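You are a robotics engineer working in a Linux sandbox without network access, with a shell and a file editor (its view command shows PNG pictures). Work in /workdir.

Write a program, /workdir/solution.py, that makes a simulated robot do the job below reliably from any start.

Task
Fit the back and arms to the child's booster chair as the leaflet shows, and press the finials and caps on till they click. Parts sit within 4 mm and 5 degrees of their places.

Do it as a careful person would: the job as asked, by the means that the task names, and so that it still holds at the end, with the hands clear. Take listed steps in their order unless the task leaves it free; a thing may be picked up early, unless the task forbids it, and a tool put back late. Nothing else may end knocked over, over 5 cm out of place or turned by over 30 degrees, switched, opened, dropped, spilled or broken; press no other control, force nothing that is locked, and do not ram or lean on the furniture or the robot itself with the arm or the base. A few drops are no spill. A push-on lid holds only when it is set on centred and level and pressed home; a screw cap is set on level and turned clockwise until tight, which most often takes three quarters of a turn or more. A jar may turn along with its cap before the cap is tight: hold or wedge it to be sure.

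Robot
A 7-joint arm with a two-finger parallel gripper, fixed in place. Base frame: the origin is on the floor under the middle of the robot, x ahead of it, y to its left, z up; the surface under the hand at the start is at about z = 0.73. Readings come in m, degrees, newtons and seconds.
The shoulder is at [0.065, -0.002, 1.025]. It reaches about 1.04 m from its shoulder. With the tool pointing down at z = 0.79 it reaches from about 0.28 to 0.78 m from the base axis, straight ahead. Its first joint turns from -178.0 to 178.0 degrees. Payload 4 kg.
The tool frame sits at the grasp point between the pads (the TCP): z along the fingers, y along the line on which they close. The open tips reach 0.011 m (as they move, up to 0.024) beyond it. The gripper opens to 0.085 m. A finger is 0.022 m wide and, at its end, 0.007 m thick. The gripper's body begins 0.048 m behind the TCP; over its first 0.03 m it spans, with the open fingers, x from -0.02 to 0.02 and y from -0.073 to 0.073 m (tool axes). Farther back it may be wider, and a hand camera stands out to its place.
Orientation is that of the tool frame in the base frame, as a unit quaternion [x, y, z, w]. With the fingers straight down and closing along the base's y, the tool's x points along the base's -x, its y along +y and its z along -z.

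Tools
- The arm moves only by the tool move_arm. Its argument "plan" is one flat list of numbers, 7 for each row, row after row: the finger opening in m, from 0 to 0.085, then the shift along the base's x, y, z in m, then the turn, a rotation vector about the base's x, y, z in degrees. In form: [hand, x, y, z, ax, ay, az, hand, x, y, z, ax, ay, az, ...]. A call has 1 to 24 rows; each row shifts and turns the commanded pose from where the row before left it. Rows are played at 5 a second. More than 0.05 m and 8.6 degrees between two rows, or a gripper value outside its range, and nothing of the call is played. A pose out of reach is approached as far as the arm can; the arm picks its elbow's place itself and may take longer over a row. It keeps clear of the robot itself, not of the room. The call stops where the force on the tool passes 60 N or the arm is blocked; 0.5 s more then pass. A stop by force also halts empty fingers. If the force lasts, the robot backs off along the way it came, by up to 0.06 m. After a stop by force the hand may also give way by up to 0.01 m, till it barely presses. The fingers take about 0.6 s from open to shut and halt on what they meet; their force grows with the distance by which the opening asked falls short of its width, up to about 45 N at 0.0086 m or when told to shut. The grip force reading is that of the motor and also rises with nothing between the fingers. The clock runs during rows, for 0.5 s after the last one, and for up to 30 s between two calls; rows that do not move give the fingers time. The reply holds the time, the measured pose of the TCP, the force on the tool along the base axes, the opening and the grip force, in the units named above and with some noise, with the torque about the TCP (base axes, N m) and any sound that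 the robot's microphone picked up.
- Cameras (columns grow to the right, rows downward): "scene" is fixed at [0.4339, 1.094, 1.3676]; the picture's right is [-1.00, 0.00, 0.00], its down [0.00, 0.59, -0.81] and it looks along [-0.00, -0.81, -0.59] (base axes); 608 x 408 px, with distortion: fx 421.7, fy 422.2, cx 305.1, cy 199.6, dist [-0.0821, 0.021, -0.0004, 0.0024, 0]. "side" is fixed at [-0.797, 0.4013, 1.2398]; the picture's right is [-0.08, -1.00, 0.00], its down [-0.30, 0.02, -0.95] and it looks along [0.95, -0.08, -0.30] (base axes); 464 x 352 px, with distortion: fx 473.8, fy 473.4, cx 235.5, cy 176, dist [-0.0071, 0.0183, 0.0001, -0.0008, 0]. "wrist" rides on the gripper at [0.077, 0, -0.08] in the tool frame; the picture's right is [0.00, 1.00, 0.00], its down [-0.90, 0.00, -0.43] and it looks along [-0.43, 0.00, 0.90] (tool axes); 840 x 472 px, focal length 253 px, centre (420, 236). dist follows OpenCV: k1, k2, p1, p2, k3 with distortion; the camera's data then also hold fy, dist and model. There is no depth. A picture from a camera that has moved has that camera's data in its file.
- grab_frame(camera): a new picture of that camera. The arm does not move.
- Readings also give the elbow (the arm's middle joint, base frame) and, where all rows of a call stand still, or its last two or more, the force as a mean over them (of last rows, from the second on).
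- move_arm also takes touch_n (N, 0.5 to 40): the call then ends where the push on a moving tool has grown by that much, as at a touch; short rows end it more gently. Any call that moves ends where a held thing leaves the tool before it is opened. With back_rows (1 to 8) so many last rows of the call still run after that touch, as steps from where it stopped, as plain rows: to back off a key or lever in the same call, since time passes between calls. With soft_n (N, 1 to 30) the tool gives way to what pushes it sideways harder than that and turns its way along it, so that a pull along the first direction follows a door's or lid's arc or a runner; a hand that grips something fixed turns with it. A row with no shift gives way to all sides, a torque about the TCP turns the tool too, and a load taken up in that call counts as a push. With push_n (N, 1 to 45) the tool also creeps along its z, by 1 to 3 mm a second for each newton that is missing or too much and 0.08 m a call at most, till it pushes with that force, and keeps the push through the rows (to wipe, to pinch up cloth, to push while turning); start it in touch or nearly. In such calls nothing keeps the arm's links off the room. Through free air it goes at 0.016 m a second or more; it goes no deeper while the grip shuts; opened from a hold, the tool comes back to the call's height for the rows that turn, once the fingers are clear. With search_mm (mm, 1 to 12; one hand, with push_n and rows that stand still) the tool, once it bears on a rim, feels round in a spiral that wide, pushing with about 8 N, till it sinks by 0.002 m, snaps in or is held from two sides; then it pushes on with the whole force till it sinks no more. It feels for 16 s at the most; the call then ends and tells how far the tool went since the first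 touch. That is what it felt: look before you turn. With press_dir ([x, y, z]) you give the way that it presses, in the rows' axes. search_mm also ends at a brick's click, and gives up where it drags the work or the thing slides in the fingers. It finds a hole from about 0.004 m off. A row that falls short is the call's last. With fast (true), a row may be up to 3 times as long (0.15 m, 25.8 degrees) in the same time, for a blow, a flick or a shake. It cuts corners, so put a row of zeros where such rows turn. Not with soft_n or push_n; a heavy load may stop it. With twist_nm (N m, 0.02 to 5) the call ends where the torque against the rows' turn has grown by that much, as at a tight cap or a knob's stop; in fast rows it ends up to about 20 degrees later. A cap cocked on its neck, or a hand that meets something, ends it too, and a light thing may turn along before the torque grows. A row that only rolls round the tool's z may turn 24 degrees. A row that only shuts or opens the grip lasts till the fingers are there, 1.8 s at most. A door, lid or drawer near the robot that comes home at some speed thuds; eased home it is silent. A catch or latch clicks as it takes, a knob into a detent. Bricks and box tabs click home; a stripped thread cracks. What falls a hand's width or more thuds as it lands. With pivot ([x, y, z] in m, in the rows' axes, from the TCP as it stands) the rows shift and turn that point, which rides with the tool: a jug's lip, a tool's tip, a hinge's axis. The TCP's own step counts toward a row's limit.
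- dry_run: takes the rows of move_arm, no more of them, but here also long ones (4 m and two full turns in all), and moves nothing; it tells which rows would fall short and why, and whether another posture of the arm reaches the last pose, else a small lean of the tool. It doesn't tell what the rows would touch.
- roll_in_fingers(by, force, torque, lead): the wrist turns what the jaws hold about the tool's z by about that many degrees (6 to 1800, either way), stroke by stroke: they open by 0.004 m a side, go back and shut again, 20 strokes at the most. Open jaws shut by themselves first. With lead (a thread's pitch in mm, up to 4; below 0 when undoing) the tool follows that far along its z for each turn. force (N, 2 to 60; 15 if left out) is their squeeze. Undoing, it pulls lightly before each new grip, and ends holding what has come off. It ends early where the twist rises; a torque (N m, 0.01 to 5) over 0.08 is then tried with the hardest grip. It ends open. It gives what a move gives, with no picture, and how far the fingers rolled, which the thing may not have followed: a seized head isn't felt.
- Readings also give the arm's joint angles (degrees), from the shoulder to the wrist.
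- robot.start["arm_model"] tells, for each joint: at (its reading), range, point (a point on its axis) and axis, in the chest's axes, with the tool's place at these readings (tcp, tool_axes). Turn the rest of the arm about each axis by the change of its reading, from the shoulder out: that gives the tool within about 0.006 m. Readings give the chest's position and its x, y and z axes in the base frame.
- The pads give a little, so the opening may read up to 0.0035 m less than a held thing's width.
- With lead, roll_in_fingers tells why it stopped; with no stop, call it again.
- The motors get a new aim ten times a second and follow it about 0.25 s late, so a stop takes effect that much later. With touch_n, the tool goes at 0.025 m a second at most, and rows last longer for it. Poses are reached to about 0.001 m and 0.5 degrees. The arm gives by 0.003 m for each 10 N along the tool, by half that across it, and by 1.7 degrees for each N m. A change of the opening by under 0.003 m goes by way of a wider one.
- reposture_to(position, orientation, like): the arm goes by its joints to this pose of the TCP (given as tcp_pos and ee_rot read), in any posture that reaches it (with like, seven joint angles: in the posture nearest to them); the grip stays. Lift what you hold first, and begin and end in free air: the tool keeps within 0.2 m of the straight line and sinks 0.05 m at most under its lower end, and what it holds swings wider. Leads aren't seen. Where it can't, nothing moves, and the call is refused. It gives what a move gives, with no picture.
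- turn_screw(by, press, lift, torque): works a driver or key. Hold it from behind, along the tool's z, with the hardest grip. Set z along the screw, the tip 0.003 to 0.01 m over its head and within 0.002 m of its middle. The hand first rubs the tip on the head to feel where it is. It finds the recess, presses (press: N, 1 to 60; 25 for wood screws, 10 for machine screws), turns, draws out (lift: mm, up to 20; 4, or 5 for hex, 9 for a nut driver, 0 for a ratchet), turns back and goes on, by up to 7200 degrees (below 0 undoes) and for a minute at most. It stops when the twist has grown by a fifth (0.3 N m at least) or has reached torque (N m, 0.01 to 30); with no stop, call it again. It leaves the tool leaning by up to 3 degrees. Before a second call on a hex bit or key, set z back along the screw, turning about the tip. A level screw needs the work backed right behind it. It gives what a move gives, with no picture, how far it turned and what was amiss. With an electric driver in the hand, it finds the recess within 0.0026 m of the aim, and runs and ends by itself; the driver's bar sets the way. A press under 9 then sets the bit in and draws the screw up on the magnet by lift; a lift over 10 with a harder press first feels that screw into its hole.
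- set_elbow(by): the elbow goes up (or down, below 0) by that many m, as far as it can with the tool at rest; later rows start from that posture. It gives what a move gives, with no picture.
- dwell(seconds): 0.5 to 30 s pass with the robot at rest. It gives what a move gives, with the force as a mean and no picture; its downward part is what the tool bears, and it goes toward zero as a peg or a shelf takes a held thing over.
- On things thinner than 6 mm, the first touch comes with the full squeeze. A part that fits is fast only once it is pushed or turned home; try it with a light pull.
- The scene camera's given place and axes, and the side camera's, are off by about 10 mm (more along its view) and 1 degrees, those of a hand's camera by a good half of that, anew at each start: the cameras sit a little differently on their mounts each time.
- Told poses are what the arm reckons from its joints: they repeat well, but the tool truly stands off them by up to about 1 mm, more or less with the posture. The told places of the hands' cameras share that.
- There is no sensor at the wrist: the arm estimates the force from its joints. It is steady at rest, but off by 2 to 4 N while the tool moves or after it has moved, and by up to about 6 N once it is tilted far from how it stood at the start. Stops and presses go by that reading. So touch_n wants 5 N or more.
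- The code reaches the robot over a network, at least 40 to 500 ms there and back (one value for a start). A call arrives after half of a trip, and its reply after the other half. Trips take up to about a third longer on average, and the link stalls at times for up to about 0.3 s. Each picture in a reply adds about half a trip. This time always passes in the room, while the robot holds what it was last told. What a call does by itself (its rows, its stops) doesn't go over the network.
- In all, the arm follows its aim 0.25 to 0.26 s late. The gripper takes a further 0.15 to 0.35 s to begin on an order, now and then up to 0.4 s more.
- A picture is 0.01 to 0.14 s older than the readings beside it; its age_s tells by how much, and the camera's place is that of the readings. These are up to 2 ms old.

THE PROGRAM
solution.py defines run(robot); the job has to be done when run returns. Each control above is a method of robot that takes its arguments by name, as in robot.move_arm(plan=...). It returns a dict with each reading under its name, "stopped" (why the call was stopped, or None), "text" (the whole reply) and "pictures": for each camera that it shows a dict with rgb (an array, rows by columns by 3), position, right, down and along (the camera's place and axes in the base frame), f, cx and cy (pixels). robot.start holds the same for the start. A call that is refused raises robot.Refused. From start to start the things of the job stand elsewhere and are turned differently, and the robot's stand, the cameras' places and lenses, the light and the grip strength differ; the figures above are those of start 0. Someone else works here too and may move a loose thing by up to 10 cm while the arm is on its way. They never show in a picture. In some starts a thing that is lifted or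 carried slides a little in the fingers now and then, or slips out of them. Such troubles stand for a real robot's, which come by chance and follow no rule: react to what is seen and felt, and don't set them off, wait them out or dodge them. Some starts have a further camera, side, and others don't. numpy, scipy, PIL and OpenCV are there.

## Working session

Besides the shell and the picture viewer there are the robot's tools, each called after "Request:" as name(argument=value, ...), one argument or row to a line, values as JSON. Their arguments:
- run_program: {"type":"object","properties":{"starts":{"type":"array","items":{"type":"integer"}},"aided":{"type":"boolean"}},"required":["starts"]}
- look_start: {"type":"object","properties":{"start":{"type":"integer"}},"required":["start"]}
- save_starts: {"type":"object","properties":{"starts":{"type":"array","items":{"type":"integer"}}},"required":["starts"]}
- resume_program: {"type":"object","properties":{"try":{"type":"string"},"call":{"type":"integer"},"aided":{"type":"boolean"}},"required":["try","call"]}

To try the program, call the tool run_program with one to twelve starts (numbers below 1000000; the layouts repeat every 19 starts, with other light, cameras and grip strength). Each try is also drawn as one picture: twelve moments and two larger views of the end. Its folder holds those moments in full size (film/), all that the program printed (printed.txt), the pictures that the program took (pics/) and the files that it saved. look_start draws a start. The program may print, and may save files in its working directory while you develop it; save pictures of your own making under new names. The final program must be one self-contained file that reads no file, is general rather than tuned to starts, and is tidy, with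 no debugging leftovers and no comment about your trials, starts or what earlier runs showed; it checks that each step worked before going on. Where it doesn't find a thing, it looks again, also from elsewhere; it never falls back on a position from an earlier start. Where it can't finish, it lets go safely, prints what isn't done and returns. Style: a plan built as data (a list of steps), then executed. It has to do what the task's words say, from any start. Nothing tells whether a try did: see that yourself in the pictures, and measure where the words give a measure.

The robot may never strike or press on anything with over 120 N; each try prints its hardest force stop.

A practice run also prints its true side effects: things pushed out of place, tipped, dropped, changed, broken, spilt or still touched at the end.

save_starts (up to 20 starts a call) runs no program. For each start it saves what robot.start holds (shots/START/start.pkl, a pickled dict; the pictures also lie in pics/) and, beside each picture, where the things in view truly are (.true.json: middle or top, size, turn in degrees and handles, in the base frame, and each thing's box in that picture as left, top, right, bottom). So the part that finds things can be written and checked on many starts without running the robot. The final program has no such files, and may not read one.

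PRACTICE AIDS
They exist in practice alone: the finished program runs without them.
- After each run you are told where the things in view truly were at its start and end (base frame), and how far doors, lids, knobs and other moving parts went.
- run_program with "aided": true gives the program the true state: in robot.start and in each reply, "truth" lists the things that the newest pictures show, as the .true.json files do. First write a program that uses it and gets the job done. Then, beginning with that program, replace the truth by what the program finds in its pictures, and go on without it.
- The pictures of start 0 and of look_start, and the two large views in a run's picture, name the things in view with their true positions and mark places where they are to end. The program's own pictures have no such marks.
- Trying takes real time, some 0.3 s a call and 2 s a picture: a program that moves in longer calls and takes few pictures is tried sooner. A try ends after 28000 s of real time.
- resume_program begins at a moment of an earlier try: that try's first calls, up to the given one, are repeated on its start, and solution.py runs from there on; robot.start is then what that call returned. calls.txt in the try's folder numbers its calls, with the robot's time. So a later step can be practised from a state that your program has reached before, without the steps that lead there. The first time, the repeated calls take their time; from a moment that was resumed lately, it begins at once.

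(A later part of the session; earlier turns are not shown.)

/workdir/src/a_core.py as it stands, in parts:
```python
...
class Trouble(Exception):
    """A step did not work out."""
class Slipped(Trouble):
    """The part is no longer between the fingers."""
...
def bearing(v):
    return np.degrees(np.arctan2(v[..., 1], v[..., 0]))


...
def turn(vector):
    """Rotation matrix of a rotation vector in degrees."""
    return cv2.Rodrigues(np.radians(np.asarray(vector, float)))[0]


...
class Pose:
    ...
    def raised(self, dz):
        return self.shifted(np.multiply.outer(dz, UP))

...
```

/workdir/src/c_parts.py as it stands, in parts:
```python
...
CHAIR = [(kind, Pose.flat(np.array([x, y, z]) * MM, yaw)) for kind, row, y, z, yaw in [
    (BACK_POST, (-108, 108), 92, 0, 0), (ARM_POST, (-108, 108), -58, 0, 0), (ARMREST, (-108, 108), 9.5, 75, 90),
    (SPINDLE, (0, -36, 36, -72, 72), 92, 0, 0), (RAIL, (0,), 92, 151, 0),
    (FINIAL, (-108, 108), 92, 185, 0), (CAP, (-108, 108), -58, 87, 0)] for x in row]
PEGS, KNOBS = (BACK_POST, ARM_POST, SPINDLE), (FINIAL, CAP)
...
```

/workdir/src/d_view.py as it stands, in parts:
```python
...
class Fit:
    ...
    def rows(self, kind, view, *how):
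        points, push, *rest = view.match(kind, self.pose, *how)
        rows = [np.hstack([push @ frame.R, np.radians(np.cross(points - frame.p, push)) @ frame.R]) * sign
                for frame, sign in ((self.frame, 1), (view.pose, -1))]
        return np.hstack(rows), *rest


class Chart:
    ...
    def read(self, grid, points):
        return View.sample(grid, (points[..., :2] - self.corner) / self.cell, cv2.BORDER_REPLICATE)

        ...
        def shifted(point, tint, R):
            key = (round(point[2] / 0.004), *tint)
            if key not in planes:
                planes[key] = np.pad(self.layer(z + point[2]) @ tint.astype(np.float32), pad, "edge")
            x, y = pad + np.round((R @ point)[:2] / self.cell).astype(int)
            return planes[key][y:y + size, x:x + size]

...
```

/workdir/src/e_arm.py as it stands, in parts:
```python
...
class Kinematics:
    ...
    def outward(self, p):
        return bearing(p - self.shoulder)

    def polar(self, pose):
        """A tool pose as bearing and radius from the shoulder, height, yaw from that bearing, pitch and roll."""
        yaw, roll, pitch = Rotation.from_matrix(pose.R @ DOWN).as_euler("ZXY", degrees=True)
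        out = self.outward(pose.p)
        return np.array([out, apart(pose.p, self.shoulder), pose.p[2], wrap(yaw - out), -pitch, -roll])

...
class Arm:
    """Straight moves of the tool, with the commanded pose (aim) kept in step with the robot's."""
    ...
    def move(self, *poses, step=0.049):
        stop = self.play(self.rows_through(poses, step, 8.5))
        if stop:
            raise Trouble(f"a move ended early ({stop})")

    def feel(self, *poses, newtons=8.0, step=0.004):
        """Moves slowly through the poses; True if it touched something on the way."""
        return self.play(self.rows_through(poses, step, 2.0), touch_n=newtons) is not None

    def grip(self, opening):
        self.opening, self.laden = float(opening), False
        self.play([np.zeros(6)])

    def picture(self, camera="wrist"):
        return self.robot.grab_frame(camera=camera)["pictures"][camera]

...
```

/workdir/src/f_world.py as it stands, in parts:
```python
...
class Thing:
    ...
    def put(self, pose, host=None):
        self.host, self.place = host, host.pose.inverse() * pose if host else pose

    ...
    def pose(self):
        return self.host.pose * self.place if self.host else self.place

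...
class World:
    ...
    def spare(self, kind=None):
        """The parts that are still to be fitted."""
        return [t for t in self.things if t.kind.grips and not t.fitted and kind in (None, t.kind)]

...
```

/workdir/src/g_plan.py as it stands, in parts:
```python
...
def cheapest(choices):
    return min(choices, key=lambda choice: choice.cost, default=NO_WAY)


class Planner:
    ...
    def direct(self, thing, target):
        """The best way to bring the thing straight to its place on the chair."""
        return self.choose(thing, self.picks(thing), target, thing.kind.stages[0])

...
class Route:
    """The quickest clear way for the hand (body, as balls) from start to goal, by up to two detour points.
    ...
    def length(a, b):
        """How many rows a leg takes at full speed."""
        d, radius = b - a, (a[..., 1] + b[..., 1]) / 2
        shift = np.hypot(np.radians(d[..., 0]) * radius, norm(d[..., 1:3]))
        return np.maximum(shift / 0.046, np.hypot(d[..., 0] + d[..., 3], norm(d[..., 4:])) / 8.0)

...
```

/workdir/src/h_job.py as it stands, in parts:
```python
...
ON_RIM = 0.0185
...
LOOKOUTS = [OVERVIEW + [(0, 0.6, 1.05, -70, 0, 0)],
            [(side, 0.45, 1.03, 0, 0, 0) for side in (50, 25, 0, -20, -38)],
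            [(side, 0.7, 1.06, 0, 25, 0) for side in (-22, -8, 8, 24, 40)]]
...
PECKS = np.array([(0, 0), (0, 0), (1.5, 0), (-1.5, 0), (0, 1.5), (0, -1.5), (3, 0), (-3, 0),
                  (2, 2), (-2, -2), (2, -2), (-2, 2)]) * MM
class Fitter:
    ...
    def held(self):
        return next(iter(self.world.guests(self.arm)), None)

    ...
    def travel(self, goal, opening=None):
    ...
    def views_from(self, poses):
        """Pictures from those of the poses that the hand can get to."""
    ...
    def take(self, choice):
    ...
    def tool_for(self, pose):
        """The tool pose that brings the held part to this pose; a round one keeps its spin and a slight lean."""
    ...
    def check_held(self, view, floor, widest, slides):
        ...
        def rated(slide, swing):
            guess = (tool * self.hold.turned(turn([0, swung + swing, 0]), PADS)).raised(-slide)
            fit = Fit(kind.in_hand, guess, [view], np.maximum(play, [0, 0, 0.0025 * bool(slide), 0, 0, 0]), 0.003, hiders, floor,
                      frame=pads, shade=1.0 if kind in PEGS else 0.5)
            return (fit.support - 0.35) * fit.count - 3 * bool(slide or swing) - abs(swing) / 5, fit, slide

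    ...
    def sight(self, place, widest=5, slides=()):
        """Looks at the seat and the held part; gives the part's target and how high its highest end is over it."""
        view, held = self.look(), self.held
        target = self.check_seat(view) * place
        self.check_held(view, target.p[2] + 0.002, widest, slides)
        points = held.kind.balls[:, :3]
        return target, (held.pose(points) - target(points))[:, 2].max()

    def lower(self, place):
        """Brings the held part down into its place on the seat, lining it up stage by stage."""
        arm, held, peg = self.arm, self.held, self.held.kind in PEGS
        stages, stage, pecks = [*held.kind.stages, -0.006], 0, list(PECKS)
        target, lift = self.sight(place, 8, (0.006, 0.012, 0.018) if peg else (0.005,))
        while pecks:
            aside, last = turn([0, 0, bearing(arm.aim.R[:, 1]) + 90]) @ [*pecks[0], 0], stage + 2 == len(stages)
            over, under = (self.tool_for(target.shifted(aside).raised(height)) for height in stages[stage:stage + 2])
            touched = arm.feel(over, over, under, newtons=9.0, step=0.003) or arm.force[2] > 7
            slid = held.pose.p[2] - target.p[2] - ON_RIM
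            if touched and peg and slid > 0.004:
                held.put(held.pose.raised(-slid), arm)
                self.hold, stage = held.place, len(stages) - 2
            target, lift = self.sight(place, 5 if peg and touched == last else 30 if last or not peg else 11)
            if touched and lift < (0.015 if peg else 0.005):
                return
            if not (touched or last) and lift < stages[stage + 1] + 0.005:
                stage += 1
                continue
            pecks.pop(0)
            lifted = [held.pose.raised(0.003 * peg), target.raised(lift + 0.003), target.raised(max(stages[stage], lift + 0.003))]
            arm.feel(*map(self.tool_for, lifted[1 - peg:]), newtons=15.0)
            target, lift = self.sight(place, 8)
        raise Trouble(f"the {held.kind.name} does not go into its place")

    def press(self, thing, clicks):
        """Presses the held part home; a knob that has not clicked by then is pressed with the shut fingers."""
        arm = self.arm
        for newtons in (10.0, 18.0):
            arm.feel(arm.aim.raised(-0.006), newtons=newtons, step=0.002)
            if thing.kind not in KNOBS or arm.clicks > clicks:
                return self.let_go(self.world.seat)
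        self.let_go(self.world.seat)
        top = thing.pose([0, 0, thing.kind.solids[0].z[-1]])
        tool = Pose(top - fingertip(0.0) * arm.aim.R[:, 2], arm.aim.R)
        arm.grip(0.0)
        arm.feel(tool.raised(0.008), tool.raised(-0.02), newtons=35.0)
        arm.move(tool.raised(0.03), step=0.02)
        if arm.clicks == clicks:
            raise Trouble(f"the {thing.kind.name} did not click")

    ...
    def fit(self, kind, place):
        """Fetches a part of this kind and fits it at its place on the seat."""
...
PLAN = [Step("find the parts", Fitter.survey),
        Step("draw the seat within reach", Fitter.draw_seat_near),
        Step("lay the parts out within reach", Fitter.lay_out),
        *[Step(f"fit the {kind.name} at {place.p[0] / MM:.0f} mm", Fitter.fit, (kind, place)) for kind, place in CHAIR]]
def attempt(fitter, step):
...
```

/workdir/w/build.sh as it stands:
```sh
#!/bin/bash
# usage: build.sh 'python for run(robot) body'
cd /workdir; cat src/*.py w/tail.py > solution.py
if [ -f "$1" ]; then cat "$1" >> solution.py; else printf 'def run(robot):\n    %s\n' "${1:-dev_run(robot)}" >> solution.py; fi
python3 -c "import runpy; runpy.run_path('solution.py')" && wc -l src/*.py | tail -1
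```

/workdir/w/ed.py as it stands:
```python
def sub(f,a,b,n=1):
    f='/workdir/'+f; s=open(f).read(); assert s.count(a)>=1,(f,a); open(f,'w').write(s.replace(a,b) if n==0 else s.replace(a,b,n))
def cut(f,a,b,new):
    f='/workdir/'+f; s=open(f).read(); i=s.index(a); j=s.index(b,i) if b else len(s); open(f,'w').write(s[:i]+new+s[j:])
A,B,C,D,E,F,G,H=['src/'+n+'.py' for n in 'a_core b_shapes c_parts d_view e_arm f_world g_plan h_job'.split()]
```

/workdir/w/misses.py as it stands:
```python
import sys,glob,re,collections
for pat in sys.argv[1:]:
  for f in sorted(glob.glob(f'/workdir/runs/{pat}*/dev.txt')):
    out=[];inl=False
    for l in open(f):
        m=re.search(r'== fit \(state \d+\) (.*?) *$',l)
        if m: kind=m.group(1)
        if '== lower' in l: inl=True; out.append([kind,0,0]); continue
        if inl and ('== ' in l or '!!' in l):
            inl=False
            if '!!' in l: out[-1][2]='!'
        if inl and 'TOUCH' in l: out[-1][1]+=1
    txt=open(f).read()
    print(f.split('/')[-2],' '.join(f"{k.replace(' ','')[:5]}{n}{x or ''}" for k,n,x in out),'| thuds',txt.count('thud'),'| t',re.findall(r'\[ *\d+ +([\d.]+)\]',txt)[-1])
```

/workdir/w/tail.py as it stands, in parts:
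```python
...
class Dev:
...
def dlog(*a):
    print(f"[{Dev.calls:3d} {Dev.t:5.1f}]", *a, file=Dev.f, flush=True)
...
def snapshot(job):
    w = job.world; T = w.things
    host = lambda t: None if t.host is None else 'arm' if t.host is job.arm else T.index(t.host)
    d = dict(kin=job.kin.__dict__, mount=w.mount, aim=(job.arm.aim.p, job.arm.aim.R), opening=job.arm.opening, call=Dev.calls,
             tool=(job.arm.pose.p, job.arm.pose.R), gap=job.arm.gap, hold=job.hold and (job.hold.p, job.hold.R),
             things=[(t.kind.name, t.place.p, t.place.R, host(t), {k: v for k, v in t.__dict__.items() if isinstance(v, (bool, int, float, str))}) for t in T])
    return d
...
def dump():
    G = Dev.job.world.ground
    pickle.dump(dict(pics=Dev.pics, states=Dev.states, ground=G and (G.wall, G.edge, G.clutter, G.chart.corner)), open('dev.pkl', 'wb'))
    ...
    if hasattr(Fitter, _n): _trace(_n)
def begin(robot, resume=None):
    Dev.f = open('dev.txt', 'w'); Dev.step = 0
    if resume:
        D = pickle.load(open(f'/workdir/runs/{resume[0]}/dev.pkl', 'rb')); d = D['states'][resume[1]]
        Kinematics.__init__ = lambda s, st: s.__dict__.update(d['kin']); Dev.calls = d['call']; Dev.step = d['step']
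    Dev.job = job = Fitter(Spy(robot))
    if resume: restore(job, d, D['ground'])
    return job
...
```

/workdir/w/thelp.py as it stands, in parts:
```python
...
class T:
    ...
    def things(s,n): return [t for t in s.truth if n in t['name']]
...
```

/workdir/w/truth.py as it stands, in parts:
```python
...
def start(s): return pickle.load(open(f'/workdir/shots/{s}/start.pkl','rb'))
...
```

```bash
cd /workdir/w; cat > t.py <<'E'
from ed import *
sub(H,"5 if peg and touched == last else 30 if last or not peg else 11)","8 if peg and (touched or not last) else 30)")
sub('w/tail.py',"def begin(robot","""_play = Arm.play
def _play_dropping(self, rows, **o):
    if Dev.drop is None or not self.laden: return _play(self, rows, **o)
    if Dev.drop >= len(rows):
        Dev.drop -= len(rows); return _play(self, rows, **o)
    k, Dev.drop = Dev.drop, None; rows = list(rows[:k + 3])
    if len(rows) > 24: _play(self, rows[:10], **o); rows, k = rows[10:], k - 10
    dlog('   FORCED DROP')
    self.reply = self.robot.move_arm(plan=[float(v) for i, r in enumerate(rows) for v in (self.opening if i < k else self.gap + 0.008, *r)] + [0.0] * 7)
    self.aim = self.pose
    raise Slipped('forced drop')
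Arm.play = _play_dropping; Dev.drop = None
def begin(robot""")
E
python3 t.py; cat > exp2.py <<'E'
def run(robot):
    job = begin(robot); arm, W = job.arm, job.world
    rng = np.random.default_rng(int(robot.start['pictures']['wrist']['rgb'].sum()) % 100000); A = rng.random() < 0.6; Dev.drops = []
    order = list(range(17)) if A else [0, 2, 1, 3, 4, 5, 6, 7, 11, 12, 14]
    try:
        for Dev.step in range(3): attempt(job, PLAN[Dev.step]._replace(action=getattr(Fitter, PLAN[Dev.step].action.__name__)))
        for n, i in enumerate(order[:16]):
            kind, place = CHAIR[i]
            if n < (9 if A else 2): job.fit(kind, place); continue
            choice = cheapest(job.planner.direct(t, W.seat.pose * place) for t in W.spare(kind))
            if choice.cost > 30: continue
            goal = choice.target.raised(kind.stages[0]) * choice.hold
            Dev.drop = int(rng.integers(0, 3 + max(Route.length(job.kin.polar(choice.thing.pose * choice.grasp), job.kin.polar(goal)), 4)))
            try:
                job.take(choice); job.travel(goal); Dev.drop = 0; arm.move(arm.aim, arm.aim)
            except Slipped: pass
            except Trouble as e:
                print(kind.name, e); Dev.drop = None; arm.grip(arm.gap + 0.01); arm.move(arm.aim.raised(0.05)); W.things.remove(choice.thing); continue
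            at = job.held.pose; W.things.remove(job.held); arm.grip(0.0); k0 = len(Dev.pics)
            out = job.kin.outward(W.seat.pose.p)
            job.views_from(job.kin.pose(np.add(LOOKOUTS[0] + LOOKOUTS[2][1:4] + LOOKOUTS[1][1:4], [out, 0, 0, 0, 0, 0]))); arm.picture('scene')
            Dev.states.append(dict(name='dropped', kind=kind.name, at=(at.p, at.R), pics=(k0, len(Dev.pics)), **snapshot(job)))
        print('finished', A, Dev.t)
    except Exception: print(traceback.format_exc()[-400:])
    dump()
E
cd ..; w/build.sh w/exp2.py; df -h /workdir | tail -1
```

```text
 1609 total
/dev/vda        252G  4.1G   78G   6% /
```

Request:
run_program(
  starts=[2,12],
  aided=true,
)

```text
start 2: the program ran to its end; ended at 145 s after 67 calls; force stops 0; side effects: none; picture: runs/024_start2/film.png
truly, at the start (base frame, m): booster chair seat middle [0.34, 0.482, 0.759], turned -45.0 degrees; chair back post middle [0.574, 0.41, 0.844], turned -44.0 degrees; chair back post middle [0.54, 0.443, 0.844], turned -44.0 degrees; chair arm post middle [0.435, 0.266, 0.795], turned -44.0 degrees; chair arm post middle [0.401, 0.3, 0.795], turned -44.0 degrees; chair spindle middle [0.539, 0.374, 0.826], turned -44.0 degrees; chair spindle middle [0.505, 0.407, 0.826], turned -44.0 degrees; chair spindle middle [0.505, 0.338, 0.826], turned -44.0 degrees; chair spindle middle [0.47, 0.371, 0.826], turned -44.0 degrees; chair spindle middle [0.47, 0.302, 0.826], turned -44.0 degrees; chair armrest middle [0.325, 0.713, 0.736], turned -52.0 degrees; chair armrest middle [0.255, 0.757, 0.736], turned -47.0 degrees; red crest rail middle [0.596, 0.294, 0.747], turned 59.0 degrees; red chair finial middle [0.192, 0.58, 0.741], turned 86.0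 degrees; red chair finial middle [0.277, 0.279, 0.741], turned -107.0 degrees; dark armrest cap middle [0.434, 0.638, 0.738], turned -125.0 degrees
truly, at the end (base frame, m): booster chair seat middle [0.34, 0.482, 0.759], turned -45.0 degrees; chair back post middle [0.482, 0.47, 0.864], turned -44.0 degrees; chair back post middle [0.329, 0.623, 0.864], turned 1.0 degrees; chair arm post middle [0.229, 0.602, 0.742], turned -4.0 degrees; chair arm post middle [0.401, 0.3, 0.795], turned -44.0 degrees; chair spindle middle [0.539, 0.374, 0.826], turned -44.0 degrees; chair spindle middle [0.505, 0.407, 0.826], turned -44.0 degrees; chair spindle middle [0.505, 0.338, 0.826], turned -44.0 degrees; chair spindle middle [0.47, 0.371, 0.826], turned -44.0 degrees; chair spindle middle [0.47, 0.302, 0.826], turned -44.0 degrees; chair armrest middle [0.325, 0.713, 0.736], turned -52.0 degrees; chair armrest middle [0.255, 0.757, 0.736], turned -47.0 degrees; red crest rail middle [0.596, 0.294, 0.747], turned 59.0 degrees; red chair finial middle [0.188, 0.578, 0.741], turned 84.0 degrees; red chair finial middle [0.277, 0.279, 0.741], turned -107.0 degrees; dark armrest cap middle [0.434, 0.638, 0.738], turned -125.0 degrees
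 = self.play(self.rows_through(poses, step, 8.5))
  File "solution.py", line 1700, in _play_dropping
    if Dev.drop is None or not self.laden: return _play(self, rows, **o)
                                                  ~~~~~^^^^^^^^^^^^^^^^^
  File "solution.py", line 705, in play
    raise Slipped("the part slipped out of the fingers")
<run_path>.Slipped: the part slipped out of the fingers

start 12: the program ran to its end; ended at 420 s after 238 calls; force stops 0; side effects: booster spindle1 is still touched; picture: runs/024_start12/film.png
truly, at the start (base frame, m): booster chair seat middle [0.431, 0.424, 0.759], turned -121.0 degrees; chair back post middle [0.662, 0.314, 0.844], turned -44.0 degrees; chair back post middle [0.627, 0.347, 0.844], turned -44.0 degrees; chair arm post middle [0.523, 0.17, 0.795], turned -44.0 degrees; chair arm post middle [0.488, 0.203, 0.795], turned -44.0 degrees; chair spindle middle [0.627, 0.278, 0.826], turned -44.0 degrees; chair spindle middle [0.593, 0.311, 0.826], turned -44.0 degrees; chair spindle middle [0.592, 0.242, 0.826], turned -44.0 degrees; chair spindle middle [0.558, 0.275, 0.826], turned -44.0 degrees; chair spindle middle [0.558, 0.206, 0.826], turned -44.0 degrees; chair armrest middle [0.656, 0.509, 0.736], turned -122.0 degrees; chair armrest middle [0.384, 0.662, 0.736], turned 151.0 degrees; red crest rail middle [0.689, 0.253, 0.747], turned -141.0 degrees; red chair finial middle [0.189, 0.517, 0.741], turned -54.0 degrees; red chair finial middle [0.203, 0.443, 0.741], turned -40.0 degrees; dark armrest cap middle [0.358, 0.237, 0.738], turned 51.0 degrees
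truly, at the end (base frame, m): booster chair seat middle [0.399, 0.371, 0.759], turned -120.0 degrees; chair back post middle [0.424, 0.232, 0.864], turned -46.0 degrees; chair back post middle [0.533, 0.418, 0.864], turned -15.0 degrees; chair arm post middle [0.403, 0.494, 0.815], turned 1.0 degrees; chair arm post middle [0.294, 0.307, 0.815], turned -16.0 degrees; chair spindle middle [0.627, 0.277, 0.826], turned -44.0 degrees; chair spindle middle [0.479, 0.324, 0.879], turned -33.0 degrees; chair spindle middle [0.593, 0.241, 0.826], turned -44.0 degrees; chair spindle middle [0.558, 0.274, 0.826], turned -44.0 degrees; chair spindle middle [0.558, 0.205, 0.826], turned -44.0 degrees; chair armrest middle [0.462, 0.459, 0.857], turned -121.0 degrees; chair armrest middle [0.352, 0.273, 0.857], turned -120.0 degrees; red crest rail middle [0.689, 0.253, 0.747], turned -141.0 degrees; red chair finial middle [0.189, 0.517, 0.741], turned -54.0 degrees; red chair finial middle [0.203, 0.443, 0.741], turned -40.0 degrees; dark armrest cap middle [0.27, 0.488, 0.738], turned 87.0 degrees
", line 1572, in fit
    self.lower(seat.pose.inverse() * choice.target)
    ~~~~~~~~~~^^^^^^^^^^^^^^^^^^^^^^^^^^^^^^^^^^^^^
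  File "solution.py", line 1693, in g
    try: return f(self, *a, **k)
                ~^^^^^^^^^^^^^^^
  File "solution.py", line 1530, in lower
    raise Trouble(f"the {held.kind.name} does not go into its place")
<run_path>.Trouble: the spindle does not go into its place
```

```bash
cd /workdir; python3 w/misses.py 024; awk '/== fit \(state [0-9]+\) spindle/{n++} n>=1' runs/024_start12/dev.txt | grep -v "PIC\|fit chair" | cut -c1-175 | sed 's/stopped in row/row/' | head -64
```

```text
024_start12 backp0 backp1 armpo0 armpo1 armre0 armre1 spind3! | thuds 0 | t 419.7
024_start2 backp0 backp1 | thuds 0 | t 144.8
[180 317.8] == fit (state 49) spindle 
[180 317.8] == take (state 50) cost 0.2 spindle
[181 320.8]   set_ 0 {'by': 0.15} [0.392  0.9069] [ 47 103   9   0] F [1.8, 0.7, -0.6] T [-0.09, 0.17, -0.04] gap 48.0 out of reach, approached as far as the arm can: row 1
[182 325.6]   move 18  [0.6156 0.9532] [30  1  0  0] F [1.7, -0.4, 0.5] T [0.24, 0.29, -0.21] gap 24.0
[183 325.6]     fit_rack 0.6348391754081438
[183 325.6]     fit spindle  sup 0.42 n 87 [ 0.   0.1  0.  -0.  -0.2  0. ] lean 0.2
[184 328.7]   move 10 {'touch_n': 8.0} [0.6161 0.9039] [30  1  0  0] F [1.6, 0.2, 1.6] T [0.13, 0.37, 0.05] gap 24.0
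[185 330.0]   move 1  [0.6161 0.9042] [30  1  0  0] F [0.2, 0.6, 0.7] T [0.06, 0.21, -0.01] gap 9.2
[186 331.2]   move 3  [0.616  0.9448] [30  1  0  0] F [2.0, -1.1, -0.4] T [0.2, 0.16, -0.18] gap 9.2
[187 332.7]   move 3  [0.5281 0.966 ] [38  7  0  0] F [0.4, 0.5, 0.6] T [0.08, -0.05, -0.22] gap 9.2
[187 332.7] == lower (state 51) 
[188 332.7]     held spindle sup 0.80 ends 0.42 n 77 pads [-0.6  0.9  4.3] origin [-0.1  0.1  4.3] [ 0.3  0.2 -0. ] lean 0.2 z 0.8125
[188 332.7]        true-held [-0.  -0.  -4.2] tilt 0
[189 335.5]   move 8 {'touch_n': 9.0} [0.5283 0.9584] [38  7  0  0] F [2.6, -0.2, 0.6] T [0.14, 0.41, 0.12] gap 9.2
[190 335.5]     held spindle sup 0.76 ends 0.44 n 80 pads [-0.6 -0.  -0.1] origin [-0.1 -0.2 -0.1] [0.1 0.2 0. ] lean 0.4 z 0.8049
[190 335.5]        true-held [-0.1  0.3 -4.7] tilt 0
[191 339.5]   move 14 {'touch_n': 9.0} [0.5285 0.9245] [38  7  0  0] F [0.4, 0.3, 0.2] T [-0.05, 0.18, 0.0] gap 9.2
[192 339.5]     held spindle sup 0.85 ends 0.27 n 69 pads [ 0.7 -0.5  0. ] origin [1.2 0.6 0. ] [-0.4  0.2 -0. ] lean 0.6 z 0.7710
[192 339.5]        true-held [-1.2 -0.1 -3.7] tilt 1
[193 342.8]   move 10 {'touch_n': 15.0} [0.5266 0.9575] [38  7  0  0] F [1.6, -0.1, -1.2] T [0.14, 0.13, -0.19] gap 9.2
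[194 342.8]     held spindle sup 0.81 ends 0.72 n 82 pads [-0.8  0.5 -0.1] origin [ 0.8 -0.6 -0.1] [0.5 0.7 0. ] lean 1.3 z 0.8041
[194 342.8]        true-held [-0.6 -0.3 -3.6] tilt 1
[195 346.8]   move 14 {'touch_n': 9.0} [0.5257 0.9243] [38  7  0  0] F [1.4, -0.3, 4.0] T [0.15, 0.32, 0.07] gap 9.2
[196 346.8]     held spindle sup 0.85 ends 0.31 n 71 pads [ 0.7 -0.5  0.1] origin [1.7 0.5 0. ] [-0.4  0.4 -0. ] lean 1.7 z 0.7708
[196 346.8]        true-held [-1.1  0.1 -3.8] tilt 1
[197 350.1]   move 10 {'touch_n': 15.0} [0.5282 0.9562] [38  7 -1  0] F [1.1, 0.8, -0.8] T [0.05, 0.11, -0.17] gap 9.2
[198 350.1]     held spindle sup 0.78 ends 0.65 n 83 pads [-0.9  0.9 -0.1] origin [ 1.2  0.5 -0.1] [ 0.2  0.9 -0. ] lean 1.0 z 0.8028
[198 350.1]        true-held [-0.1  0.3 -3.8] tilt 1
[199 354.0]   move 14 {'touch_n': 9.0} [0.5289 0.9243] [38  7 -1  0] F [1.3, 0.3, 2.0] T [0.07, 0.13, -0.17] gap 9.2
[200 354.0]     held spindle sup 0.86 ends 0.57 n 73 pads [-0.  -0.9 -0. ] origin [-0. -0. -0.] [-0.4  0.   0. ] lean 1.0 z 0.7710
[200 354.0]        true-held [-0.5 -0.1 -3.7] tilt 1
[201 357.4]   move 10 {'touch_n': 15.0} [0.5269 0.9569] [38  7 -1  0] F [1.4, -0.8, -0.5] T [0.2, 0.11, -0.26] gap 9.2
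[202 357.4]     held spindle sup 0.79 ends 0.74 n 87 pads [-0.2  0.4 -0. ] origin [ 0.9 -0.5 -0. ] [ 0.4  0.5 -0. ] lean 1.4 z 0.8036
[202 357.4]        true-held [-0.4  0.1 -4.1] tilt 1
[203 361.3]   move 14 {'touch_n': 9.0} [0.5249 0.9255] [38  7 -1  0] F [0.7, -0.3, 3.1] T [0.39, 0.11, 0.04] gap 9.2
[204 361.3]     held spindle sup 0.81 ends 0.67 n 79 pads [ 0.1 -0.5 -0.1] origin [ 3.4 -0.8 -0.3] [ 0.1  1.3 -0. ] lean 3.0 z 0.7724
[204 361.3]        true-held [-1.   0.4 -3.4] tilt 2
[205 364.8]   move 11 {'touch_n': 15.0} [0.5296 0.9545] [38  7 -4  0] F [1.7, 0.8, 1.0] T [0.07, 0.25, -0.33] gap 9.2
[206 364.8]     held spindle sup 0.78 ends 0.38 n 88 pads [0.3 0.4 0.2] origin [1.9 0.4 0. ] [ 0.   0.6 -0. ] lean 0.8 z 0.8011
[206 364.8]        true-held [-0.8  0.1 -3.5] tilt 1
[207 369.0]   move 15 {'touch_n': 9.0} [0.5281 0.9244] [38  7 -4  0] F [1.1, 0.4, 2.5] T [0.02, 0.19, 0.0] gap 9.2
[208 369.0]     held spindle sup 0.86 ends 0.11 n 75 pads [0.4 0.4 0.1] origin [0.8 0.9 0. ] [-0.2  0.1 -0. ] lean 1.0 z 0.7709
[208 369.0]        true-held [-0.8 -0.1 -3.7] tilt 1
[209 372.4]   move 10 {'touch_n': 15.0} [0.5266 0.9568] [38  6 -4  0] F [1.9, -0.5, -0.6] T [0.38, 0.23, -0.18] gap 9.2
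[210 372.4]     held spindle sup 0.80 ends 0.38 n 94 pads [-0.5 -0.5 -0. ] origin [ 1.6 -0.8 -0.2] [0.1 0.8 0. ] lean 1.8 z 0.8035
[210 372.4]        true-held [-1.1 -0.1 -4.2] tilt 2
[211 375.7]   move 15 {'touch_n': 9.0} [0.5312 0.9452] [38  7 -6  0] F [1.5, 1.7, 0.6] T [-0.07, 0.31, -0.05] gap 9.2 row 11: TOUCH; the commanded pose now lies on 
[212 375.7]     held spindle sup 0.76 ends 0.46 n 83 pads [-0.5  0.5 -0.1] origin [-2.7  0.6  0.1] [-0.1 -0.9  0. ] lean 1.1 z 0.7920
[212 375.7]        true-held [ 0.4  0.2 -3.7] tilt 1
[213 378.1]   move 6 {'touch_n': 15.0} [0.5339 0.9573] [38  6 -6  0] F [2.2, 1.4, -1.1] T [-0.02, 0.47, -0.26] gap 9.2
[214 378.1]     held spindle sup 0.80 ends 0.47 n 91 pads [ 1.1 -0.4  0.2] origin [ 1.6 -0.1  0.1] [-0.1  0.2 -0. ] lean 0.9 z 0.8038
[214 378.1]        true-held [-0.3 -0.3 -3.8] tilt 1
[215 382.1]   move 14 {'touch_n': 9.0} [0.5354 0.9244] [38  6 -6  0] F [1.1, 0.1, 1.5] T [0.05, 0.15, 0.1] gap 9.2
[216 382.1]     held spindle sup 0.87 ends 0.69 n 72 pads [-1.4  0.2 -0.2] origin [-2.9 -0.1 -0.1] [ 0.1 -0.6  0. ] lean 1.5 z 0.7713
[216 382.1]        true-held [ 0.8  0.2 -3.4] tilt 2
[217 385.7]   move 11 {'touch_n': 15.0} [0.5308 0.9573] [38  7 -5  0] F [1.2, 1.7, -0.7] T [-0.15, 0.32, -0.22] gap 9.2
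[218 385.7]     held spindle sup 0.80 ends 0.45 n 88 pads [ 1.2 -0.   0.2] origin [ 1.2 -0.9  0.2] [ 0.4 -0.  -0. ] lean 0.3 z 0.8038
[218 385.7]        true-held [-0.4  0.7 -3.8] tilt 0
[219 390.0]   move 15 {'touch_n': 9.0} [0.5281 0.9244] [38  7 -5  0] F [1.7, 0.8, 0.5] T [0.01, 0.54, 0.11] gap 9.2
[220 390.0]     held spindle sup 0.76 ends 0.36 n 76 pads [ 0.3 -0.2 -0. ] origin [ 2.9  0.2 -0.2] [-0.2  1.   0. ] lean 1.0 z 0.7709
[220 390.0]        true-held [-1.5  0.1 -3.6] tilt 1
[221 393.4]   move 10 {'touch_n': 15.0} [0.5263 0.957 ] [38  7 -5  0] F [1.2, 0.6, 0.0] T [-0.01, 0.31, -0.26] gap 9.2
[222 393.4]     held spindle sup 0.75 ends 0.31 n 89 pads [ 0.2 -0.1  0.1] origin [ 1.7 -0.  -0.1] [-0.   0.6  0. ] lean 1.6 z 0.8034
[222 393.4]        true-held [-0.7 -0.1 -4.2] tilt 2
```

```bash
cd /workdir/w; cat > t.py <<'E'
from ed import *
cut(H,'    def lower(','    def press(','''    def lower(self, place):
        """Brings the held part down into its place on the seat, lining it up stage by stage."""
        arm, held, peg = self.arm, self.held, self.held.kind in PEGS
        stages, stage, lowest, pecks = [*held.kind.stages, -0.006, -0.02], 0, len(held.kind.stages) - 1, list(PECKS)
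        target, lift = self.sight(place, 8, (0.009, 0.015) if peg else (0.005,))
        while pecks:
            aside = turn([0, 0, bearing(arm.aim.R[:, 1]) + 90]) @ [*pecks[0], 0]
            over, under = (self.tool_for(target.shifted(aside).raised(height)) for height in stages[stage:stage + 2])
            touched = arm.feel(over, over, under, newtons=9.0, step=0.003) or arm.pose.p[2] > under.p[2] + 0.003
            slid = held.pose.p[2] - target.p[2] - ON_RIM
            if touched and peg and slid > 0.004:
                held.put(held.pose.raised(-slid), arm)
                self.hold, stage = held.place, lowest
            target, lift = self.sight(place, 8 if peg and (touched or stage < lowest) else 30)
            if touched and lift < (0.012 if peg else 0.005):
                return
            if not touched and stage <= lowest and lift < stages[stage + 1] + 0.005:
                stage += 1
                continue
            stage, pecks = min(stage, lowest), pecks[1:]
            lifted = [held.pose.raised(0.003)] * peg + [target.raised(lift + 0.003), target.raised(max(stages[stage], lift + 0.003))]
            arm.feel(*map(self.tool_for, lifted), newtons=15.0)
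            target, lift = self.sight(place, 8)
        raise Trouble(f"the {held.kind.name} does not go into its place")

''')
sub(H,"- 3 * bool(slide or swing) - abs(swing) / 5,","- 7 * bool(slide) - 3 * bool(swing) - abs(swing) / 5,")
s=open('exp2.py').read()
s=s.replace("            if n < (9 if A else 2): job.fit(kind, place); continue\n","")
s=s.replace("            try:\n                job.take(choice);","            try:\n                if n < (9 if A else 2): Dev.drop = None; job.fit(kind, place); continue\n                job.take(choice);")
s=s.replace("            choice = cheapest(","            if not W.spare(kind): continue\n            choice = cheapest(")
s=s.replace("if choice.cost > 30: continue","if choice.cost > 30 and n >= (9 if A else 2): continue\n            if choice.cost > 30: job.fit(kind, place); continue")
s=s.replace("except Slipped: pass","except Slipped: Dev.drop = None; A = A and n > 5")
s=s.replace("W.things.remove(choice.thing); continue","W.things.remove(job.held or choice.thing); continue")
open('exp2.py','w').write(s)
E
python3 t.py; cd ..; w/build.sh w/exp2.py
```

```text
 1609 total
```

Request:
run_program(
  starts=[2,12,60,26,33,48],
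  aided=true,
)

```text
start 2: the program ran to its end; ended at 644 s after 385 calls; force stops 0; side effects: none; picture: runs/025_start2/film.png
truly, at the start (base frame, m): booster chair seat middle [0.34, 0.482, 0.759], turned -45.0 degrees; chair back post middle [0.574, 0.41, 0.844], turned -44.0 degrees; chair back post middle [0.54, 0.443, 0.844], turned -44.0 degrees; chair arm post middle [0.435, 0.266, 0.795], turned -44.0 degrees; chair arm post middle [0.401, 0.3, 0.795], turned -44.0 degrees; chair spindle middle [0.539, 0.374, 0.826], turned -44.0 degrees; chair spindle middle [0.505, 0.407, 0.826], turned -44.0 degrees; chair spindle middle [0.505, 0.338, 0.826], turned -44.0 degrees; chair spindle middle [0.47, 0.371, 0.826], turned -44.0 degrees; chair spindle middle [0.47, 0.302, 0.826], turned -44.0 degrees; chair armrest middle [0.325, 0.713, 0.736], turned -52.0 degrees; chair armrest middle [0.255, 0.757, 0.736], turned -47.0 degrees; red crest rail middle [0.596, 0.294, 0.747], turned 59.0 degrees; red chair finial middle [0.192, 0.58, 0.741], turned 86.0 degrees; red chair finial middle [0.277, 0.279, 0.741], turned -107.0 degrees; dark armrest cap middle [0.434, 0.638, 0.738], turned -125.0 degrees
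truly, at the end (base frame, m): booster chair seat middle [0.34, 0.482, 0.759], turned -45.0 degrees; chair back post middle [0.482, 0.47, 0.864], turned -45.0 degrees; chair back post middle [0.329, 0.623, 0.864], turned 0.0 degrees; chair arm post middle [0.223, 0.517, 0.815], turned -1.0 degrees; chair arm post middle [0.376, 0.364, 0.815], turned -45.0 degrees; chair spindle middle [0.539, 0.374, 0.826], turned -45.0 degrees; chair spindle middle [0.537, 0.439, 0.826], turned -37.0 degrees; chair spindle middle [0.38, 0.572, 0.846], turned 28.0 degrees; chair spindle middle [0.431, 0.521, 0.846], turned 2.0 degrees; chair spindle middle [0.405, 0.547, 0.846], turned -16.0 degrees; chair armrest middle [0.271, 0.565, 0.857], turned -45.0 degrees; chair armrest middle [0.424, 0.413, 0.857], turned -45.0 degrees; red crest rail middle [0.596, 0.293, 0.747], turned 59.0 degrees; red chair finial middle [-0.123, 0.626, 0.741], turned 77.0 degrees; red chair finial middle [0.329, 0.504, 0.799], turned -32.0 degrees; dark armrest cap middle [0.464, 0.626, 0.738], turned -139.0 degrees
finished True 642.8

start 12: the program ran to its end; ended at 635 s after 396 calls; force stops 0; side effects: none; picture: runs/025_start12/film.png
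truly, at the start (base frame, m): booster chair seat middle [0.431, 0.424, 0.759], turned -121.0 degrees; chair back post middle [0.662, 0.314, 0.844], turned -44.0 degrees; chair back post middle [0.627, 0.347, 0.844], turned -44.0 degrees; chair arm post middle [0.523, 0.17, 0.795], turned -44.0 degrees; chair arm post middle [0.488, 0.203, 0.795], turned -44.0 degrees; chair spindle middle [0.627, 0.278, 0.826], turned -44.0 degrees; chair spindle middle [0.593, 0.311, 0.826], turned -44.0 degrees; chair spindle middle [0.592, 0.242, 0.826], turned -44.0 degrees; chair spindle middle [0.558, 0.275, 0.826], turned -44.0 degrees; chair spindle middle [0.558, 0.206, 0.826], turned -44.0 degrees; chair armrest middle [0.656, 0.509, 0.736], turned -122.0 degrees; chair armrest middle [0.384, 0.662, 0.736], turned 151.0 degrees; red crest rail middle [0.689, 0.253, 0.747], turned -141.0 degrees; red chair finial middle [0.189, 0.517, 0.741], turned -54.0 degrees; red chair finial middle [0.203, 0.443, 0.741], turned -40.0 degrees; dark armrest cap middle [0.358, 0.237, 0.738], turned 51.0 degrees
truly, at the end (base frame, m): booster chair seat middle [0.437, 0.394, 0.759], turned -123.0 degrees; chair back post middle [0.456, 0.254, 0.864], turned -49.0 degrees; chair back post middle [0.573, 0.436, 0.864], turned -19.0 degrees; chair arm post middle [0.447, 0.516, 0.815], turned -2.0 degrees; chair arm post middle [0.33, 0.335, 0.815], turned 13.0 degrees; chair spindle middle [0.495, 0.314, 0.846], turned -47.0 degrees; chair spindle middle [0.514, 0.345, 0.846], turned -32.0 degrees; chair spindle middle [0.608, 0.252, 0.826], turned -52.0 degrees; chair spindle middle [0.534, 0.375, 0.846], turned -34.0 degrees; chair spindle middle [0.454, 0.321, 0.795], turned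 -119.0 degrees; chair armrest middle [0.387, 0.298, 0.857], turned -123.0 degrees; chair armrest middle [0.504, 0.48, 0.857], turned -122.0 degrees; red crest rail middle [0.689, 0.253, 0.747], turned -141.0 degrees; red chair finial middle [0.355, 0.505, 0.741], turned -80.0 degrees; red chair finial middle [0.358, 0.426, 0.799], turned -59.0 degrees; dark armrest cap middle [0.273, 0.488, 0.738], turned 92.0 degrees
Trying to lay the parts out within reach: the seat is not where it was.
crest rail a move ended early (stopped in row 7: the arm was blocked (hand on something outside); the commanded pose is now the measured one)
cap the hand met something on its way to the cap
finished True 635.0

start 60: the program ran to its end; ended at 660 s after 392 calls; force stops 0; side effects: none; picture: runs/025_start60/film.png
truly, at the start (base frame, m): booster chair seat middle [0.488, 0.411, 0.759], turned -46.0 degrees; chair back post middle [0.673, 0.278, 0.844], turned -48.0 degrees; chair back post middle [0.641, 0.314, 0.844], turned -48.0 degrees; chair arm post middle [0.525, 0.144, 0.795], turned -48.0 degrees; chair arm post middle [0.492, 0.18, 0.795], turned -48.0 degrees; chair spindle middle [0.636, 0.245, 0.826], turned -48.0 degrees; chair spindle middle [0.604, 0.28, 0.826], turned -48.0 degrees; chair spindle middle [0.599, 0.211, 0.826], turned -48.0 degrees; chair spindle middle [0.567, 0.247, 0.826], turned -48.0 degrees; chair spindle middle [0.562, 0.178, 0.826], turned -48.0 degrees; chair armrest middle [0.246, 0.519, 0.736], turned 58.0 degrees; chair armrest middle [0.407, 0.65, 0.736], turned -25.0 degrees; red crest rail middle [0.736, 0.227, 0.747], turned 57.0 degrees; red chair finial middle [0.328, 0.321, 0.741], turned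 69.0 degrees; red chair finial middle [0.414, 0.25, 0.741], turned -32.0 degrees; dark armrest cap middle [0.236, 0.374, 0.738], turned 167.0 degrees
truly, at the end (base frame, m): booster chair seat middle [0.454, 0.379, 0.759], turned -46.0 degrees; chair back post middle [0.595, 0.366, 0.864], turned -46.0 degrees; chair back post middle [0.445, 0.52, 0.864], turned 14.0 degrees; chair arm post middle [0.488, 0.261, 0.815], turned -30.0 degrees; chair arm post middle [0.337, 0.415, 0.815], turned -16.0 degrees; chair spindle middle [0.545, 0.417, 0.846], turned -90.0 degrees; chair spindle middle [0.52, 0.443, 0.846], turned -31.0 degrees; chair spindle middle [0.723, 0.385, 0.737], turned -99.0 degrees; chair spindle middle [0.495, 0.468, 0.846], turned 29.0 degrees; chair spindle middle [0.619, 0.343, 0.742], turned 131.0 degrees; chair armrest middle [0.537, 0.309, 0.857], turned -46.0 degrees; chair armrest middle [0.386, 0.463, 0.857], turned -46.0 degrees; red crest rail middle [0.642, 0.266, 0.766], turned 17.0 degrees; red chair finial middle [0.524, 0.461, 0.787], turned 3.0 degrees; red chair finial middle [0.582, 0.1, 0.741], turned -61.0 degrees; dark armrest cap middle [0.299, 0.375, 0.784], turned 166.0 degrees
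cap the cap is not between the fingers
finished True 660.1

start 26: the program ran to its end; ended at 419 s after 295 calls; force stops 0; side effects: none; picture: runs/025_start26/film.png
truly, at the start (base frame, m): booster chair seat middle [0.711, 0.098, 0.759], turned -91.0 degrees; chair back post middle [0.785, -0.119, 0.844], turned -74.0 degrees; chair back post middle [0.771, -0.073, 0.844], turned -74.0 degrees; chair arm post middle [0.593, -0.175, 0.795], turned -74.0 degrees; chair arm post middle [0.579, -0.129, 0.795], turned -74.0 degrees; chair spindle middle [0.737, -0.133, 0.826], turned -74.0 degrees; chair spindle middle [0.723, -0.087, 0.826], turned -74.0 degrees; chair spindle middle [0.689, -0.147, 0.826], turned -74.0 degrees; chair spindle middle [0.675, -0.101, 0.826], turned -74.0 degrees; chair spindle middle [0.641, -0.161, 0.826], turned -74.0 degrees; chair armrest middle [0.777, 0.274, 0.736], turned -82.0 degrees; chair armrest middle [0.698, 0.355, 0.736], turned -83.0 degrees; red crest rail middle [0.649, -0.241, 0.747], turned -6.0 degrees; red chair finial middle [0.546, 0.075, 0.741], turned -172.0 degrees; red chair finial middle [0.513, 0.266, 0.741], turned -114.0 degrees; dark armrest cap middle [0.495, -0.042, 0.738], turned 122.0 degrees
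truly, at the end (base frame, m): booster chair seat middle [0.616, 0.1, 0.759], turned -91.0 degrees; chair back post middle [0.597, -0.12, 0.773], turned -163.0 degrees; chair back post middle [0.711, 0.206, 0.864], turned -44.0 degrees; chair arm post middle [0.593, -0.175, 0.795], turned -73.0 degrees; chair arm post middle [0.561, 0.209, 0.815], turned -30.0 degrees; chair spindle middle [0.737, -0.133, 0.826], turned -73.0 degrees; chair spindle middle [0.723, -0.087, 0.826], turned -69.0 degrees; chair spindle middle [0.59, -0.081, 0.77], turned 54.0 degrees; chair spindle middle [0.681, -0.1, 0.826], turned -63.0 degrees; chair spindle middle [0.644, -0.158, 0.826], turned -75.0 degrees; chair armrest middle [0.887, 0.228, 0.736], turned -126.0 degrees; chair armrest middle [0.696, 0.355, 0.736], turned -83.0 degrees; red crest rail middle [0.649, -0.241, 0.747], turned -6.0 degrees; red chair finial middle [0.5, -0.122, 0.741], turned 109.0 degrees; red chair finial middle [0.513, 0.266, 0.741], turned -114.0 degrees; dark armrest cap middle [0.543, -0.004, 0.784], turned 104.0 degrees
spindle the spindle is not where it was
crest rail the hand met something on its way to the crest rail
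finished False 418.3

start 33: the program ran to its end; ended at 471 s after 333 calls; force stops 0; side effects: none; picture: runs/025_start33/film.png
truly, at the start (base frame, m): booster chair seat middle [0.401, 0.404, 0.759], turned -44.0 degrees; chair back post middle [0.69, 0.325, 0.844], turned -54.0 degrees; chair back post middle [0.662, 0.364, 0.844], turned -54.0 degrees; chair arm post middle [0.528, 0.208, 0.795], turned -54.0 degrees; chair arm post middle [0.5, 0.247, 0.795], turned -54.0 degrees; chair spindle middle [0.65, 0.296, 0.826], turned -54.0 degrees; chair spindle middle [0.622, 0.335, 0.826], turned -54.0 degrees; chair spindle middle [0.609, 0.267, 0.826], turned -54.0 degrees; chair spindle middle [0.581, 0.306, 0.826], turned -54.0 degrees; chair spindle middle [0.569, 0.237, 0.826], turned -54.0 degrees; chair armrest middle [0.259, 0.576, 0.736], turned 134.0 degrees; chair armrest middle [0.438, 0.659, 0.736], turned -133.0 degrees; red crest rail middle [0.637, 0.171, 0.747], turned -134.0 degrees; red chair finial middle [0.42, 0.158, 0.741], turned 175.0 degrees; red chair finial middle [0.131, 0.439, 0.741], turned 173.0 degrees; dark armrest cap middle [0.485, 0.075, 0.738], turned -179.0 degrees
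truly, at the end (base frame, m): booster chair seat middle [0.401, 0.404, 0.759], turned -44.0 degrees; chair back post middle [0.563, 0.486, 0.741], turned -161.0 degrees; chair back post middle [0.388, 0.545, 0.864], turned 1.0 degrees; chair arm post middle [0.283, 0.437, 0.815], turned -14.0 degrees; chair arm post middle [0.5, 0.247, 0.795], turned -66.0 degrees; chair spindle middle [0.65, 0.296, 0.826], turned -54.0 degrees; chair spindle middle [0.622, 0.335, 0.826], turned -54.0 degrees; chair spindle middle [0.493, 0.226, 0.763], turned -69.0 degrees; chair spindle middle [0.581, 0.306, 0.826], turned -54.0 degrees; chair spindle middle [0.571, 0.242, 0.826], turned -65.0 degrees; chair armrest middle [0.277, 0.562, 0.736], turned 163.0 degrees; chair armrest middle [0.486, 0.598, 0.744], turned -135.0 degrees; red crest rail middle [0.636, 0.218, 0.74], turned -139.0 degrees; red chair finial middle [0.42, 0.158, 0.741], turned 175.0 degrees; red chair finial middle [0.222, 0.514, 0.741], turned 21.0 degrees; dark armrest cap middle [0.371, 0.329, 0.796], turned -138.0 degrees
finished False 470.8

start 48: the program ran to its end; ended at 396 s after 248 calls; force stops 0; side effects: none; picture: runs/025_start48/film.png
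truly, at the start (base frame, m): booster chair seat middle [0.404, 0.454, 0.759], turned -43.0 degrees; chair back post middle [0.601, 0.31, 0.844], turned -47.0 degrees; chair back post middle [0.568, 0.345, 0.844], turned -47.0 degrees; chair arm post middle [0.455, 0.173, 0.795], turned -47.0 degrees; chair arm post middle [0.422, 0.208, 0.795], turned -47.0 degrees; chair spindle middle [0.564, 0.276, 0.826], turned -47.0 degrees; chair spindle middle [0.531, 0.311, 0.826], turned -47.0 degrees; chair spindle middle [0.528, 0.241, 0.826], turned -47.0 degrees; chair spindle middle [0.495, 0.276, 0.826], turned -47.0 degrees; chair spindle middle [0.492, 0.207, 0.826], turned -47.0 degrees; chair armrest middle [0.325, 0.621, 0.736], turned -43.0 degrees; chair armrest middle [0.124, 0.577, 0.736], turned 111.0 degrees; red crest rail middle [0.596, 0.193, 0.747], turned -134.0 degrees; red chair finial middle [0.191, 0.388, 0.741], turned -158.0 degrees; red chair finial middle [0.437, 0.658, 0.741], turned -84.0 degrees; dark armrest cap middle [0.195, 0.496, 0.738], turned 85.0 degrees
truly, at the end (base frame, m): booster chair seat middle [0.404, 0.454, 0.759], turned -43.0 degrees; chair back post middle [0.535, 0.179, 0.763], turned 103.0 degrees; chair back post middle [0.386, 0.595, 0.864], turned 3.0 degrees; chair arm post middle [0.455, 0.173, 0.795], turned -54.0 degrees; chair arm post middle [0.285, 0.484, 0.815], turned -13.0 degrees; chair spindle middle [0.564, 0.276, 0.826], turned -47.0 degrees; chair spindle middle [0.536, 0.311, 0.826], turned -47.0 degrees; chair spindle middle [0.528, 0.241, 0.826], turned -47.0 degrees; chair spindle middle [0.5, 0.278, 0.826], turned -43.0 degrees; chair spindle middle [0.491, 0.212, 0.826], turned -43.0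 degrees; chair armrest middle [0.325, 0.621, 0.736], turned -43.0 degrees; chair armrest middle [0.27, 0.559, 0.748], turned -30.0 degrees; red crest rail middle [0.626, 0.212, 0.74], turned -132.0 degrees; red chair finial middle [0.191, 0.388, 0.741], turned -158.0 degrees; red chair finial middle [0.249, 0.653, 0.741], turned -65.0 degrees; dark armrest cap middle [0.195, 0.496, 0.738], turned 85.0 degrees
spindle the hand met something on its way to the spindle
spindle the spindle is not where it was
finished False 394.7
```

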